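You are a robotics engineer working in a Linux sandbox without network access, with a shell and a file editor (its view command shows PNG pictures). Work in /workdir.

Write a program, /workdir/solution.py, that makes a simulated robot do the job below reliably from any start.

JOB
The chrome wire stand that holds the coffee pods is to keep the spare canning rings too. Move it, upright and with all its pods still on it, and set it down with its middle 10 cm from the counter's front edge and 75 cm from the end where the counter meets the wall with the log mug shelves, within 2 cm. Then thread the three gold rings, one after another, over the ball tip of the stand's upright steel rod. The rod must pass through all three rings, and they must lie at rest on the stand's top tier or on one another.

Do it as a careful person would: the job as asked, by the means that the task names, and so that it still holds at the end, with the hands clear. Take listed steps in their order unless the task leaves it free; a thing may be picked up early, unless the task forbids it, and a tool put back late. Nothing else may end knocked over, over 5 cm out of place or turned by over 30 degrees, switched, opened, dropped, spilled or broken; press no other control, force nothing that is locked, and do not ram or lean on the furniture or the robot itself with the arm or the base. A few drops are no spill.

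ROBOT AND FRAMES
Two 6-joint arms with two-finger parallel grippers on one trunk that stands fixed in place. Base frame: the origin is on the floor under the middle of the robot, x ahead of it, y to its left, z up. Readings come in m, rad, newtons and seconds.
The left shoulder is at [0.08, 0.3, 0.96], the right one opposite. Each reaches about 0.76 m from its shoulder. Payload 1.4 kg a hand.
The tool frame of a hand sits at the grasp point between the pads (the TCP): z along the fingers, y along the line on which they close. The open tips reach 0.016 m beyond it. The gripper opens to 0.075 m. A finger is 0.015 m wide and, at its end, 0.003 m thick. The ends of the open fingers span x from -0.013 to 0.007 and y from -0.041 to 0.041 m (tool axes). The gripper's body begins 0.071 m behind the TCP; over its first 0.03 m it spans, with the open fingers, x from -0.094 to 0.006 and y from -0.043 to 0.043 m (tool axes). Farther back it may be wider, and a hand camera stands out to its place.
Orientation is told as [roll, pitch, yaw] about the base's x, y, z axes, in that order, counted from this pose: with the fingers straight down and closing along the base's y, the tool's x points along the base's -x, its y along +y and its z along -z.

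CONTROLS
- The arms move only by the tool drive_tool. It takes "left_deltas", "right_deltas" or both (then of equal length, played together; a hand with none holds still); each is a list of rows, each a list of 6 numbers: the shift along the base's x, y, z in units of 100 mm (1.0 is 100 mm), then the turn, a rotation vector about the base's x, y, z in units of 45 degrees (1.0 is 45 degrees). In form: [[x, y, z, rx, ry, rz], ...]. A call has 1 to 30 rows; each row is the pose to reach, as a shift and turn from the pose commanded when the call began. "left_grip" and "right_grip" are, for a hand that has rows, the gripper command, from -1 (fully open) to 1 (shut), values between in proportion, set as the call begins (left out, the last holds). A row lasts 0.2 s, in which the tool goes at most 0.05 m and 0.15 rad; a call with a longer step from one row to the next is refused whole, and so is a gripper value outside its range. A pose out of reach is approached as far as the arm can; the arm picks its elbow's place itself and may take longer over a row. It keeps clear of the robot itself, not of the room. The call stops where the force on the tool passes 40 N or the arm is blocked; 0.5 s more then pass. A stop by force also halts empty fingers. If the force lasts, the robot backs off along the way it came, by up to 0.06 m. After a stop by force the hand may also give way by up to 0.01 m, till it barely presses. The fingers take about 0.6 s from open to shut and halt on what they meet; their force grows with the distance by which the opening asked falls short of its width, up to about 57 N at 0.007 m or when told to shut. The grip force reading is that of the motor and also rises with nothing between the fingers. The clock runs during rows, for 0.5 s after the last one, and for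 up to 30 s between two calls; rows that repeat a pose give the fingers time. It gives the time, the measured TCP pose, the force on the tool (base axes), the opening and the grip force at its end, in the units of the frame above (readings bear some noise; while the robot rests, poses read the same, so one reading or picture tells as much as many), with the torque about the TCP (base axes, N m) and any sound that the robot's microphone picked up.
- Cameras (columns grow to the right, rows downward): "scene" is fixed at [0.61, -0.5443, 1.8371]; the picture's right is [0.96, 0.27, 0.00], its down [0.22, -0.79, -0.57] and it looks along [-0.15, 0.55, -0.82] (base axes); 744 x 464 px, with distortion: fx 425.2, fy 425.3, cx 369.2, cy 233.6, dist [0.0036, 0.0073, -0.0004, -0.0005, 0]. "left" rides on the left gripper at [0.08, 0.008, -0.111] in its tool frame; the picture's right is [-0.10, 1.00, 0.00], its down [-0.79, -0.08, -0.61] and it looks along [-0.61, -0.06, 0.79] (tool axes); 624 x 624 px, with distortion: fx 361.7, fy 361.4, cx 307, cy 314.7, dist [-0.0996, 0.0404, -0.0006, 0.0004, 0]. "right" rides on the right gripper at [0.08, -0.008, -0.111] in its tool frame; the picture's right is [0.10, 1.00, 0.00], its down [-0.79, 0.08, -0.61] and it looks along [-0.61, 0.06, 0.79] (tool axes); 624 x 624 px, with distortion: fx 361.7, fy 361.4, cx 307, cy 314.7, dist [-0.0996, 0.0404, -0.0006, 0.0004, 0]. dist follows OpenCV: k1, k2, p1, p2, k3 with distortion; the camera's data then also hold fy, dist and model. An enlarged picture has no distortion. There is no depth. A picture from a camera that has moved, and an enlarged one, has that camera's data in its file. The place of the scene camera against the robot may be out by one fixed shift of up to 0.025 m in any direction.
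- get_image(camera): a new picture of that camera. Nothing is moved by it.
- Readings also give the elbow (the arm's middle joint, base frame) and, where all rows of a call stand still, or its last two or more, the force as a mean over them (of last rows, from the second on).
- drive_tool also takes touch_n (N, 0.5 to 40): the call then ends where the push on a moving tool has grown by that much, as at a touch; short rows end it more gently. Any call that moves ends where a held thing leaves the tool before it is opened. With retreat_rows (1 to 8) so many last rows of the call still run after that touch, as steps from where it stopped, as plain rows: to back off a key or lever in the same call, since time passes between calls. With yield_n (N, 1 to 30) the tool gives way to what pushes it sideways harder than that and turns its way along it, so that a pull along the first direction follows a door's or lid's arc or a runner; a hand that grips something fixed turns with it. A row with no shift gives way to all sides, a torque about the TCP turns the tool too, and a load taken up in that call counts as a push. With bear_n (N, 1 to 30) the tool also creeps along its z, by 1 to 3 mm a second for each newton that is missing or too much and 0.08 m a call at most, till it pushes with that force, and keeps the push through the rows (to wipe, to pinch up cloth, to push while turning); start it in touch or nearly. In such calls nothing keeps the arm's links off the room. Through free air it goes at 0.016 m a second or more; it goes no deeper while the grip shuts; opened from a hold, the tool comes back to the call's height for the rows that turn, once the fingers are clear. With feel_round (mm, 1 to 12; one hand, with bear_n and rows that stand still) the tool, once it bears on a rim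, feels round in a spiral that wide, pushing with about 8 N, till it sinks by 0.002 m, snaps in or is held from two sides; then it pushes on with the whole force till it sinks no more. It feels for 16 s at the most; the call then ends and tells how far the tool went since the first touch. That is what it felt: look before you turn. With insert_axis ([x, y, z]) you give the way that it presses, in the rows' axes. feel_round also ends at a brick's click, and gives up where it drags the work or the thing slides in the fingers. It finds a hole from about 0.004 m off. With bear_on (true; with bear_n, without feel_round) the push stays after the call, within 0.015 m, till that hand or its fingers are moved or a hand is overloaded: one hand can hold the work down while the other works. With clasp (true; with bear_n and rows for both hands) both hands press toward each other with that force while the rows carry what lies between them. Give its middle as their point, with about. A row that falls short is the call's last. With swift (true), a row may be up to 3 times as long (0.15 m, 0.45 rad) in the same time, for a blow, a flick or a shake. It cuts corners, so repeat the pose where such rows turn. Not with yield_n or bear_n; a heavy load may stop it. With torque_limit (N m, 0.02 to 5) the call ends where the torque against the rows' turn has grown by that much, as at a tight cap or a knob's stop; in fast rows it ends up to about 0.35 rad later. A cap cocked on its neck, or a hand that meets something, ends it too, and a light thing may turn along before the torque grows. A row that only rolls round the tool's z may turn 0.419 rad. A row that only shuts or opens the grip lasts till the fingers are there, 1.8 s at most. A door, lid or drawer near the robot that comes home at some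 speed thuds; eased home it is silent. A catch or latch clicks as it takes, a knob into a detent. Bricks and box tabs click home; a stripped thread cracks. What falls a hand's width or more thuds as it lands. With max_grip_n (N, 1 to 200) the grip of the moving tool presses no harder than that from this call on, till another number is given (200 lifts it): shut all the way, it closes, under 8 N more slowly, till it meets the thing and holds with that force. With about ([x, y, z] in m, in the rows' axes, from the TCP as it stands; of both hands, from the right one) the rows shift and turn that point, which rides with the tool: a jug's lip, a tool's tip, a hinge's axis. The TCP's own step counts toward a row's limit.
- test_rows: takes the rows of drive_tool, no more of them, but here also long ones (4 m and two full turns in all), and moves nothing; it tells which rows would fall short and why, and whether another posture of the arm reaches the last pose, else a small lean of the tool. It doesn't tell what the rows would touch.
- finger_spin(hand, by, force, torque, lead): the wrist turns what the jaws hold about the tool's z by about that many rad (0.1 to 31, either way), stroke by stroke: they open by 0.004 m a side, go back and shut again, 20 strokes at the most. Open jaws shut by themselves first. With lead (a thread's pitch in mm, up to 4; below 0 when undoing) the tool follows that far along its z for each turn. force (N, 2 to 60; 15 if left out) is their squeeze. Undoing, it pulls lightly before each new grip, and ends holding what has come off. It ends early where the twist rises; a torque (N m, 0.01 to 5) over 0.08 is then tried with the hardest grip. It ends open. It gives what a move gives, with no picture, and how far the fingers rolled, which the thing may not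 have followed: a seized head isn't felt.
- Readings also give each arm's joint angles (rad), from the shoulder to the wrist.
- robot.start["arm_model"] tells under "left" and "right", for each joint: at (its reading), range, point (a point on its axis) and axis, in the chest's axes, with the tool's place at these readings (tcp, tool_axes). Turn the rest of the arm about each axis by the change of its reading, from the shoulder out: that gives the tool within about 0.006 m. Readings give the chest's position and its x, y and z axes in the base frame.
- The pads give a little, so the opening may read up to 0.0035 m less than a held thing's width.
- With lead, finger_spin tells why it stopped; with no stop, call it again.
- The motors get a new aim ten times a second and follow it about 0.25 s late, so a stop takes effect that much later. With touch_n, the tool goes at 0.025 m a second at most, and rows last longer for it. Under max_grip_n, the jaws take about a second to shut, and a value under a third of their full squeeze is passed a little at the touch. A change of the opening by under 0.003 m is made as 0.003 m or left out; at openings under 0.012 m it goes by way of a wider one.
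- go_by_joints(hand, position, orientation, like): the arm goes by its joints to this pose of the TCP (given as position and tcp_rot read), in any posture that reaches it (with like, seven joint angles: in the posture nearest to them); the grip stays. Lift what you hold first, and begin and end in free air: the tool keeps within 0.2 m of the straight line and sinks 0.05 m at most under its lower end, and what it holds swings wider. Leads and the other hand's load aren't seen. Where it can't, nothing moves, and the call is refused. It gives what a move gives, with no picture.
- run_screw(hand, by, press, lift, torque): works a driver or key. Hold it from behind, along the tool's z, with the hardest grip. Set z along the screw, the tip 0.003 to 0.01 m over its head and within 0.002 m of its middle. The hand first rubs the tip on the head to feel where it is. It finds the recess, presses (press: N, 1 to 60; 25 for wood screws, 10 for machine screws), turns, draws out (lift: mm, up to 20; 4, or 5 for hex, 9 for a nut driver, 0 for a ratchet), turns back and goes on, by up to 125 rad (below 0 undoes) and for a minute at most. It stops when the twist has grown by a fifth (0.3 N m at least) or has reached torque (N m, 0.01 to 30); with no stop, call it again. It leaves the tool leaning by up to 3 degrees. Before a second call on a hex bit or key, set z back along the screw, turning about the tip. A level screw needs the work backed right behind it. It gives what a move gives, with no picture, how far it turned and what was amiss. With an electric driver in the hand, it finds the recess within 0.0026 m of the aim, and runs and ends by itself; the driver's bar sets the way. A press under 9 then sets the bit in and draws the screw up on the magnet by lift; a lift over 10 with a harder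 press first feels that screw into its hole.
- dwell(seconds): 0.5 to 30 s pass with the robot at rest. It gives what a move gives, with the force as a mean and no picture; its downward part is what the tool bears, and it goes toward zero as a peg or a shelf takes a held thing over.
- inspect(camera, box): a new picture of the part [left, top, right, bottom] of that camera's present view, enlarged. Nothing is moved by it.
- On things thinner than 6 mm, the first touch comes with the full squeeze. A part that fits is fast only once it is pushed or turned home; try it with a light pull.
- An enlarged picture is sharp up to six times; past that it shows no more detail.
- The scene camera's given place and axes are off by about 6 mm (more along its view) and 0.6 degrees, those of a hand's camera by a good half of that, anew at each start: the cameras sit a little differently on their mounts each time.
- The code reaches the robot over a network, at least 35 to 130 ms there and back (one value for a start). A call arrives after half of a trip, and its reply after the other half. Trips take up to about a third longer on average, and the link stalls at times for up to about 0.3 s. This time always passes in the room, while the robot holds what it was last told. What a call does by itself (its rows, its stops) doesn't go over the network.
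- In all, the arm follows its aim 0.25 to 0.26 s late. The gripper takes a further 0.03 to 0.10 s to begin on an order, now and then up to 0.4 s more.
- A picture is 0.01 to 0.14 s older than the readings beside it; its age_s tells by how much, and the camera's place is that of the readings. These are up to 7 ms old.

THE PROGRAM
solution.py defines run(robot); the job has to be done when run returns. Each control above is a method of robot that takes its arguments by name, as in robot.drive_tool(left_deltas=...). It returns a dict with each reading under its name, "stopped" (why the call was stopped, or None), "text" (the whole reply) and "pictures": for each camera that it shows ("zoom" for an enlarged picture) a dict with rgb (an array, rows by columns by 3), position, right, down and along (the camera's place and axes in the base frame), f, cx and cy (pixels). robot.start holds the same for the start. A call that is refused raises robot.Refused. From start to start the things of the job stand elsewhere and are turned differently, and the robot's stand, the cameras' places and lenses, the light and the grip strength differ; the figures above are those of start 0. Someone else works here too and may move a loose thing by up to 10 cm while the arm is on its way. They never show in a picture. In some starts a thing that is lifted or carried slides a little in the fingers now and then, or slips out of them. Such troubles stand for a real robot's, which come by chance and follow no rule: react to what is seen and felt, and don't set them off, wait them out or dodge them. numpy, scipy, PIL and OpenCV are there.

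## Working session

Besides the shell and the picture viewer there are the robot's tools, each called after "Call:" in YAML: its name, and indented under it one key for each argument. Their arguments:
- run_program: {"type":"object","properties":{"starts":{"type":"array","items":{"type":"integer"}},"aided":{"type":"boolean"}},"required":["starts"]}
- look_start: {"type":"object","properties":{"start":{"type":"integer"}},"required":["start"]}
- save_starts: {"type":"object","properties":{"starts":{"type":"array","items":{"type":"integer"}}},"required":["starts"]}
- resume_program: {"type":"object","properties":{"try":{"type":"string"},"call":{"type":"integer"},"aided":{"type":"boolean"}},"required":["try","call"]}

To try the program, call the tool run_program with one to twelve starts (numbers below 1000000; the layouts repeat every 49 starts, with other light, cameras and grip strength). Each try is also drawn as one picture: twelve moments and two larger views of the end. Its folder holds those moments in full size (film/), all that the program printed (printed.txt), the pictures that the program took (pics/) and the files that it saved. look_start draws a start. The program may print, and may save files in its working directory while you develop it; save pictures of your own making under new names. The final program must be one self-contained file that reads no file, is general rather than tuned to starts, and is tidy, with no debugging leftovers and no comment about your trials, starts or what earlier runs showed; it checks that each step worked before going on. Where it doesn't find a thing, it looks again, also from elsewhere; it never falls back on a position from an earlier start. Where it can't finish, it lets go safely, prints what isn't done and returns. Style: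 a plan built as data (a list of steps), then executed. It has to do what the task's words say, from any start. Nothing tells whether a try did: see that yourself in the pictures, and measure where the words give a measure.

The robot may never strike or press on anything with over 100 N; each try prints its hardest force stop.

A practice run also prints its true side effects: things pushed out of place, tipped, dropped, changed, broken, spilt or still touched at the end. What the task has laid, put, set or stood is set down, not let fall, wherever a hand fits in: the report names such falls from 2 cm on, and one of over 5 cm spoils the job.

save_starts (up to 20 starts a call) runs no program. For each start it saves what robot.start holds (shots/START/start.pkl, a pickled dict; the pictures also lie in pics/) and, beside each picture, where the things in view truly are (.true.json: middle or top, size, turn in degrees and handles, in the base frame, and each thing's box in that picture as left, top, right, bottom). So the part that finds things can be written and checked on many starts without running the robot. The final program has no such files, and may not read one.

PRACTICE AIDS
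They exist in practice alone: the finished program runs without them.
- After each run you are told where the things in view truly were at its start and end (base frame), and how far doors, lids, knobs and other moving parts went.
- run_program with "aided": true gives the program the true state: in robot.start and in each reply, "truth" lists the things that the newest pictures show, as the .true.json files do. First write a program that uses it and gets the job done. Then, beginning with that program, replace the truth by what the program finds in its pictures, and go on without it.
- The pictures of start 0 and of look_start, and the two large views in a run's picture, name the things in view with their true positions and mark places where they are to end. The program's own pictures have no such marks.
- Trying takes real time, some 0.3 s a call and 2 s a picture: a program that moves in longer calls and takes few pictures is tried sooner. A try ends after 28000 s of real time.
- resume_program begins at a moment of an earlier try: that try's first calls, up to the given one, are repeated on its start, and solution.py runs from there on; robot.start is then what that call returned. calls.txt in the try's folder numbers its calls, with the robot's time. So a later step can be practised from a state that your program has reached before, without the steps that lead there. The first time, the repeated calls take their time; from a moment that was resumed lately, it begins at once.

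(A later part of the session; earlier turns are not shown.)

View /workdir/runs/047_start125/film.png

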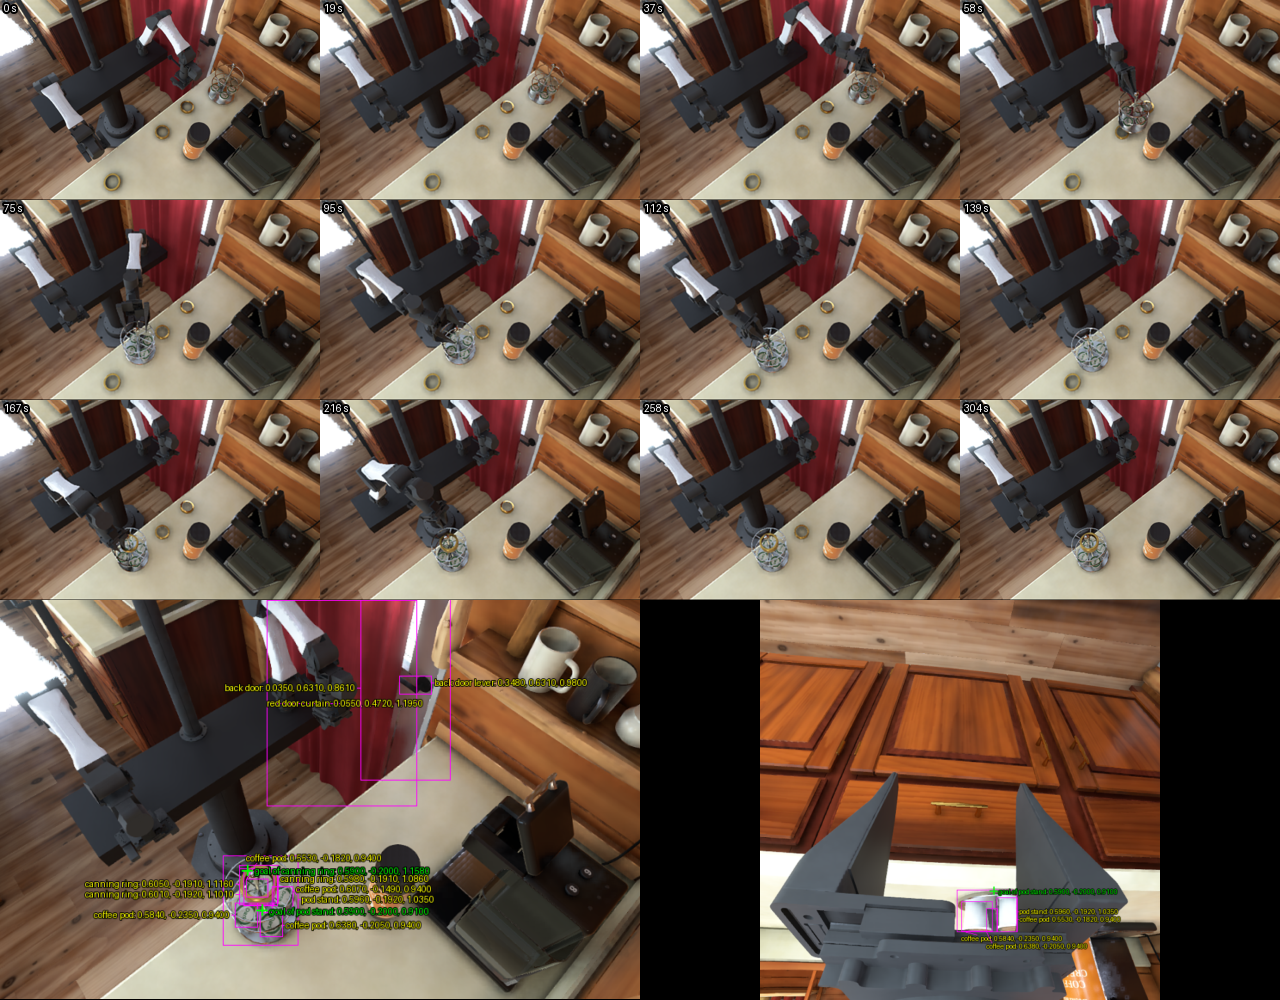

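```bash
cd /workdir; md5sum solution.py runs/047_start128/solution.py runs/045_start48/solution.py; for d in runs/045_* runs/046_* runs/047_*; do echo "$d: $(sort -u $d/printed.txt | tr '\n' '|' | cut -c1-220)"; done; grep -nE "open\(|pickle|truth|np\.load|imread" solution.py
```

```text
9ac9430852f8a8dbc893823f2075605c  solution.py
9ac9430852f8a8dbc893823f2075605c  runs/047_start128/solution.py
9ac9430852f8a8dbc893823f2075605c  runs/045_start48/solution.py
runs/045_start106: Done: the stand is at its new place with the three rings on its rod.|
runs/045_start107: Done: the stand is at its new place with the three rings on its rod.|
runs/045_start108: Done: the stand is at its new place with the three rings on its rod.|
runs/045_start110: Done: the stand is at its new place with the three rings on its rod.|set the stand down at its new place: the left arm was stopped on its way|
runs/045_start111: Done: the stand is at its new place with the three rings on its rod.|
runs/045_start112: Done: the stand is at its new place with the three rings on its rod.|
runs/045_start113: Done: the stand is at its new place with the three rings on its rod.|thread ring 2: the ring has been moved|
runs/045_start114: Done: the stand is at its new place with the three rings on its rod.|
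runs/045_start115: Done: the stand is at its new place with the three rings on its rod.|
runs/045_start118: Done: the stand is at its new place with the three rings on its rod.|thread ring 1: the right hand does not see the thing where it was|
runs/045_start48: Done: the stand is at its new place with the three rings on its rod.|
runs/046_start673: Done: the stand is at its new place with the three rings on its rod.|thread ring 1: the left hand does not see the thing where it was|
runs/046_start869: Done: the stand is at its new place with the three rings on its rod.|
runs/046_start918: Not done: thread ring 3|thread ring 3: neither hand has a clear way to a ring|thread ring 3: the ring has been moved|
runs/047_start119: Done: the stand is at its new place with the three rings on its rod.|
runs/047_start120: Done: the stand is at its new place with the three rings on its rod.|
runs/047_start121: Done: the stand is at its new place with the three rings on its rod.|thread ring 1: the ring has been moved|
runs/047_start122: Done: the stand is at its new place with the three rings on its rod.|
runs/047_start123: Done: the stand is at its new place with the three rings on its rod.|
runs/047_start124: Done: the stand is at its new place with the three rings on its rod.|
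runs/047_start125: Done: the stand is at its new place with the three rings on its rod.|
runs/047_start126: Done: the stand is at its new place with the three rings on its rod.|thread ring 1: the right hand does not see the thing where it was|
runs/047_start127: Done: the stand is at its new place with the three rings on its rod.|
runs/047_start128: Done: the stand is at its new place with the three rings on its rod.|
```

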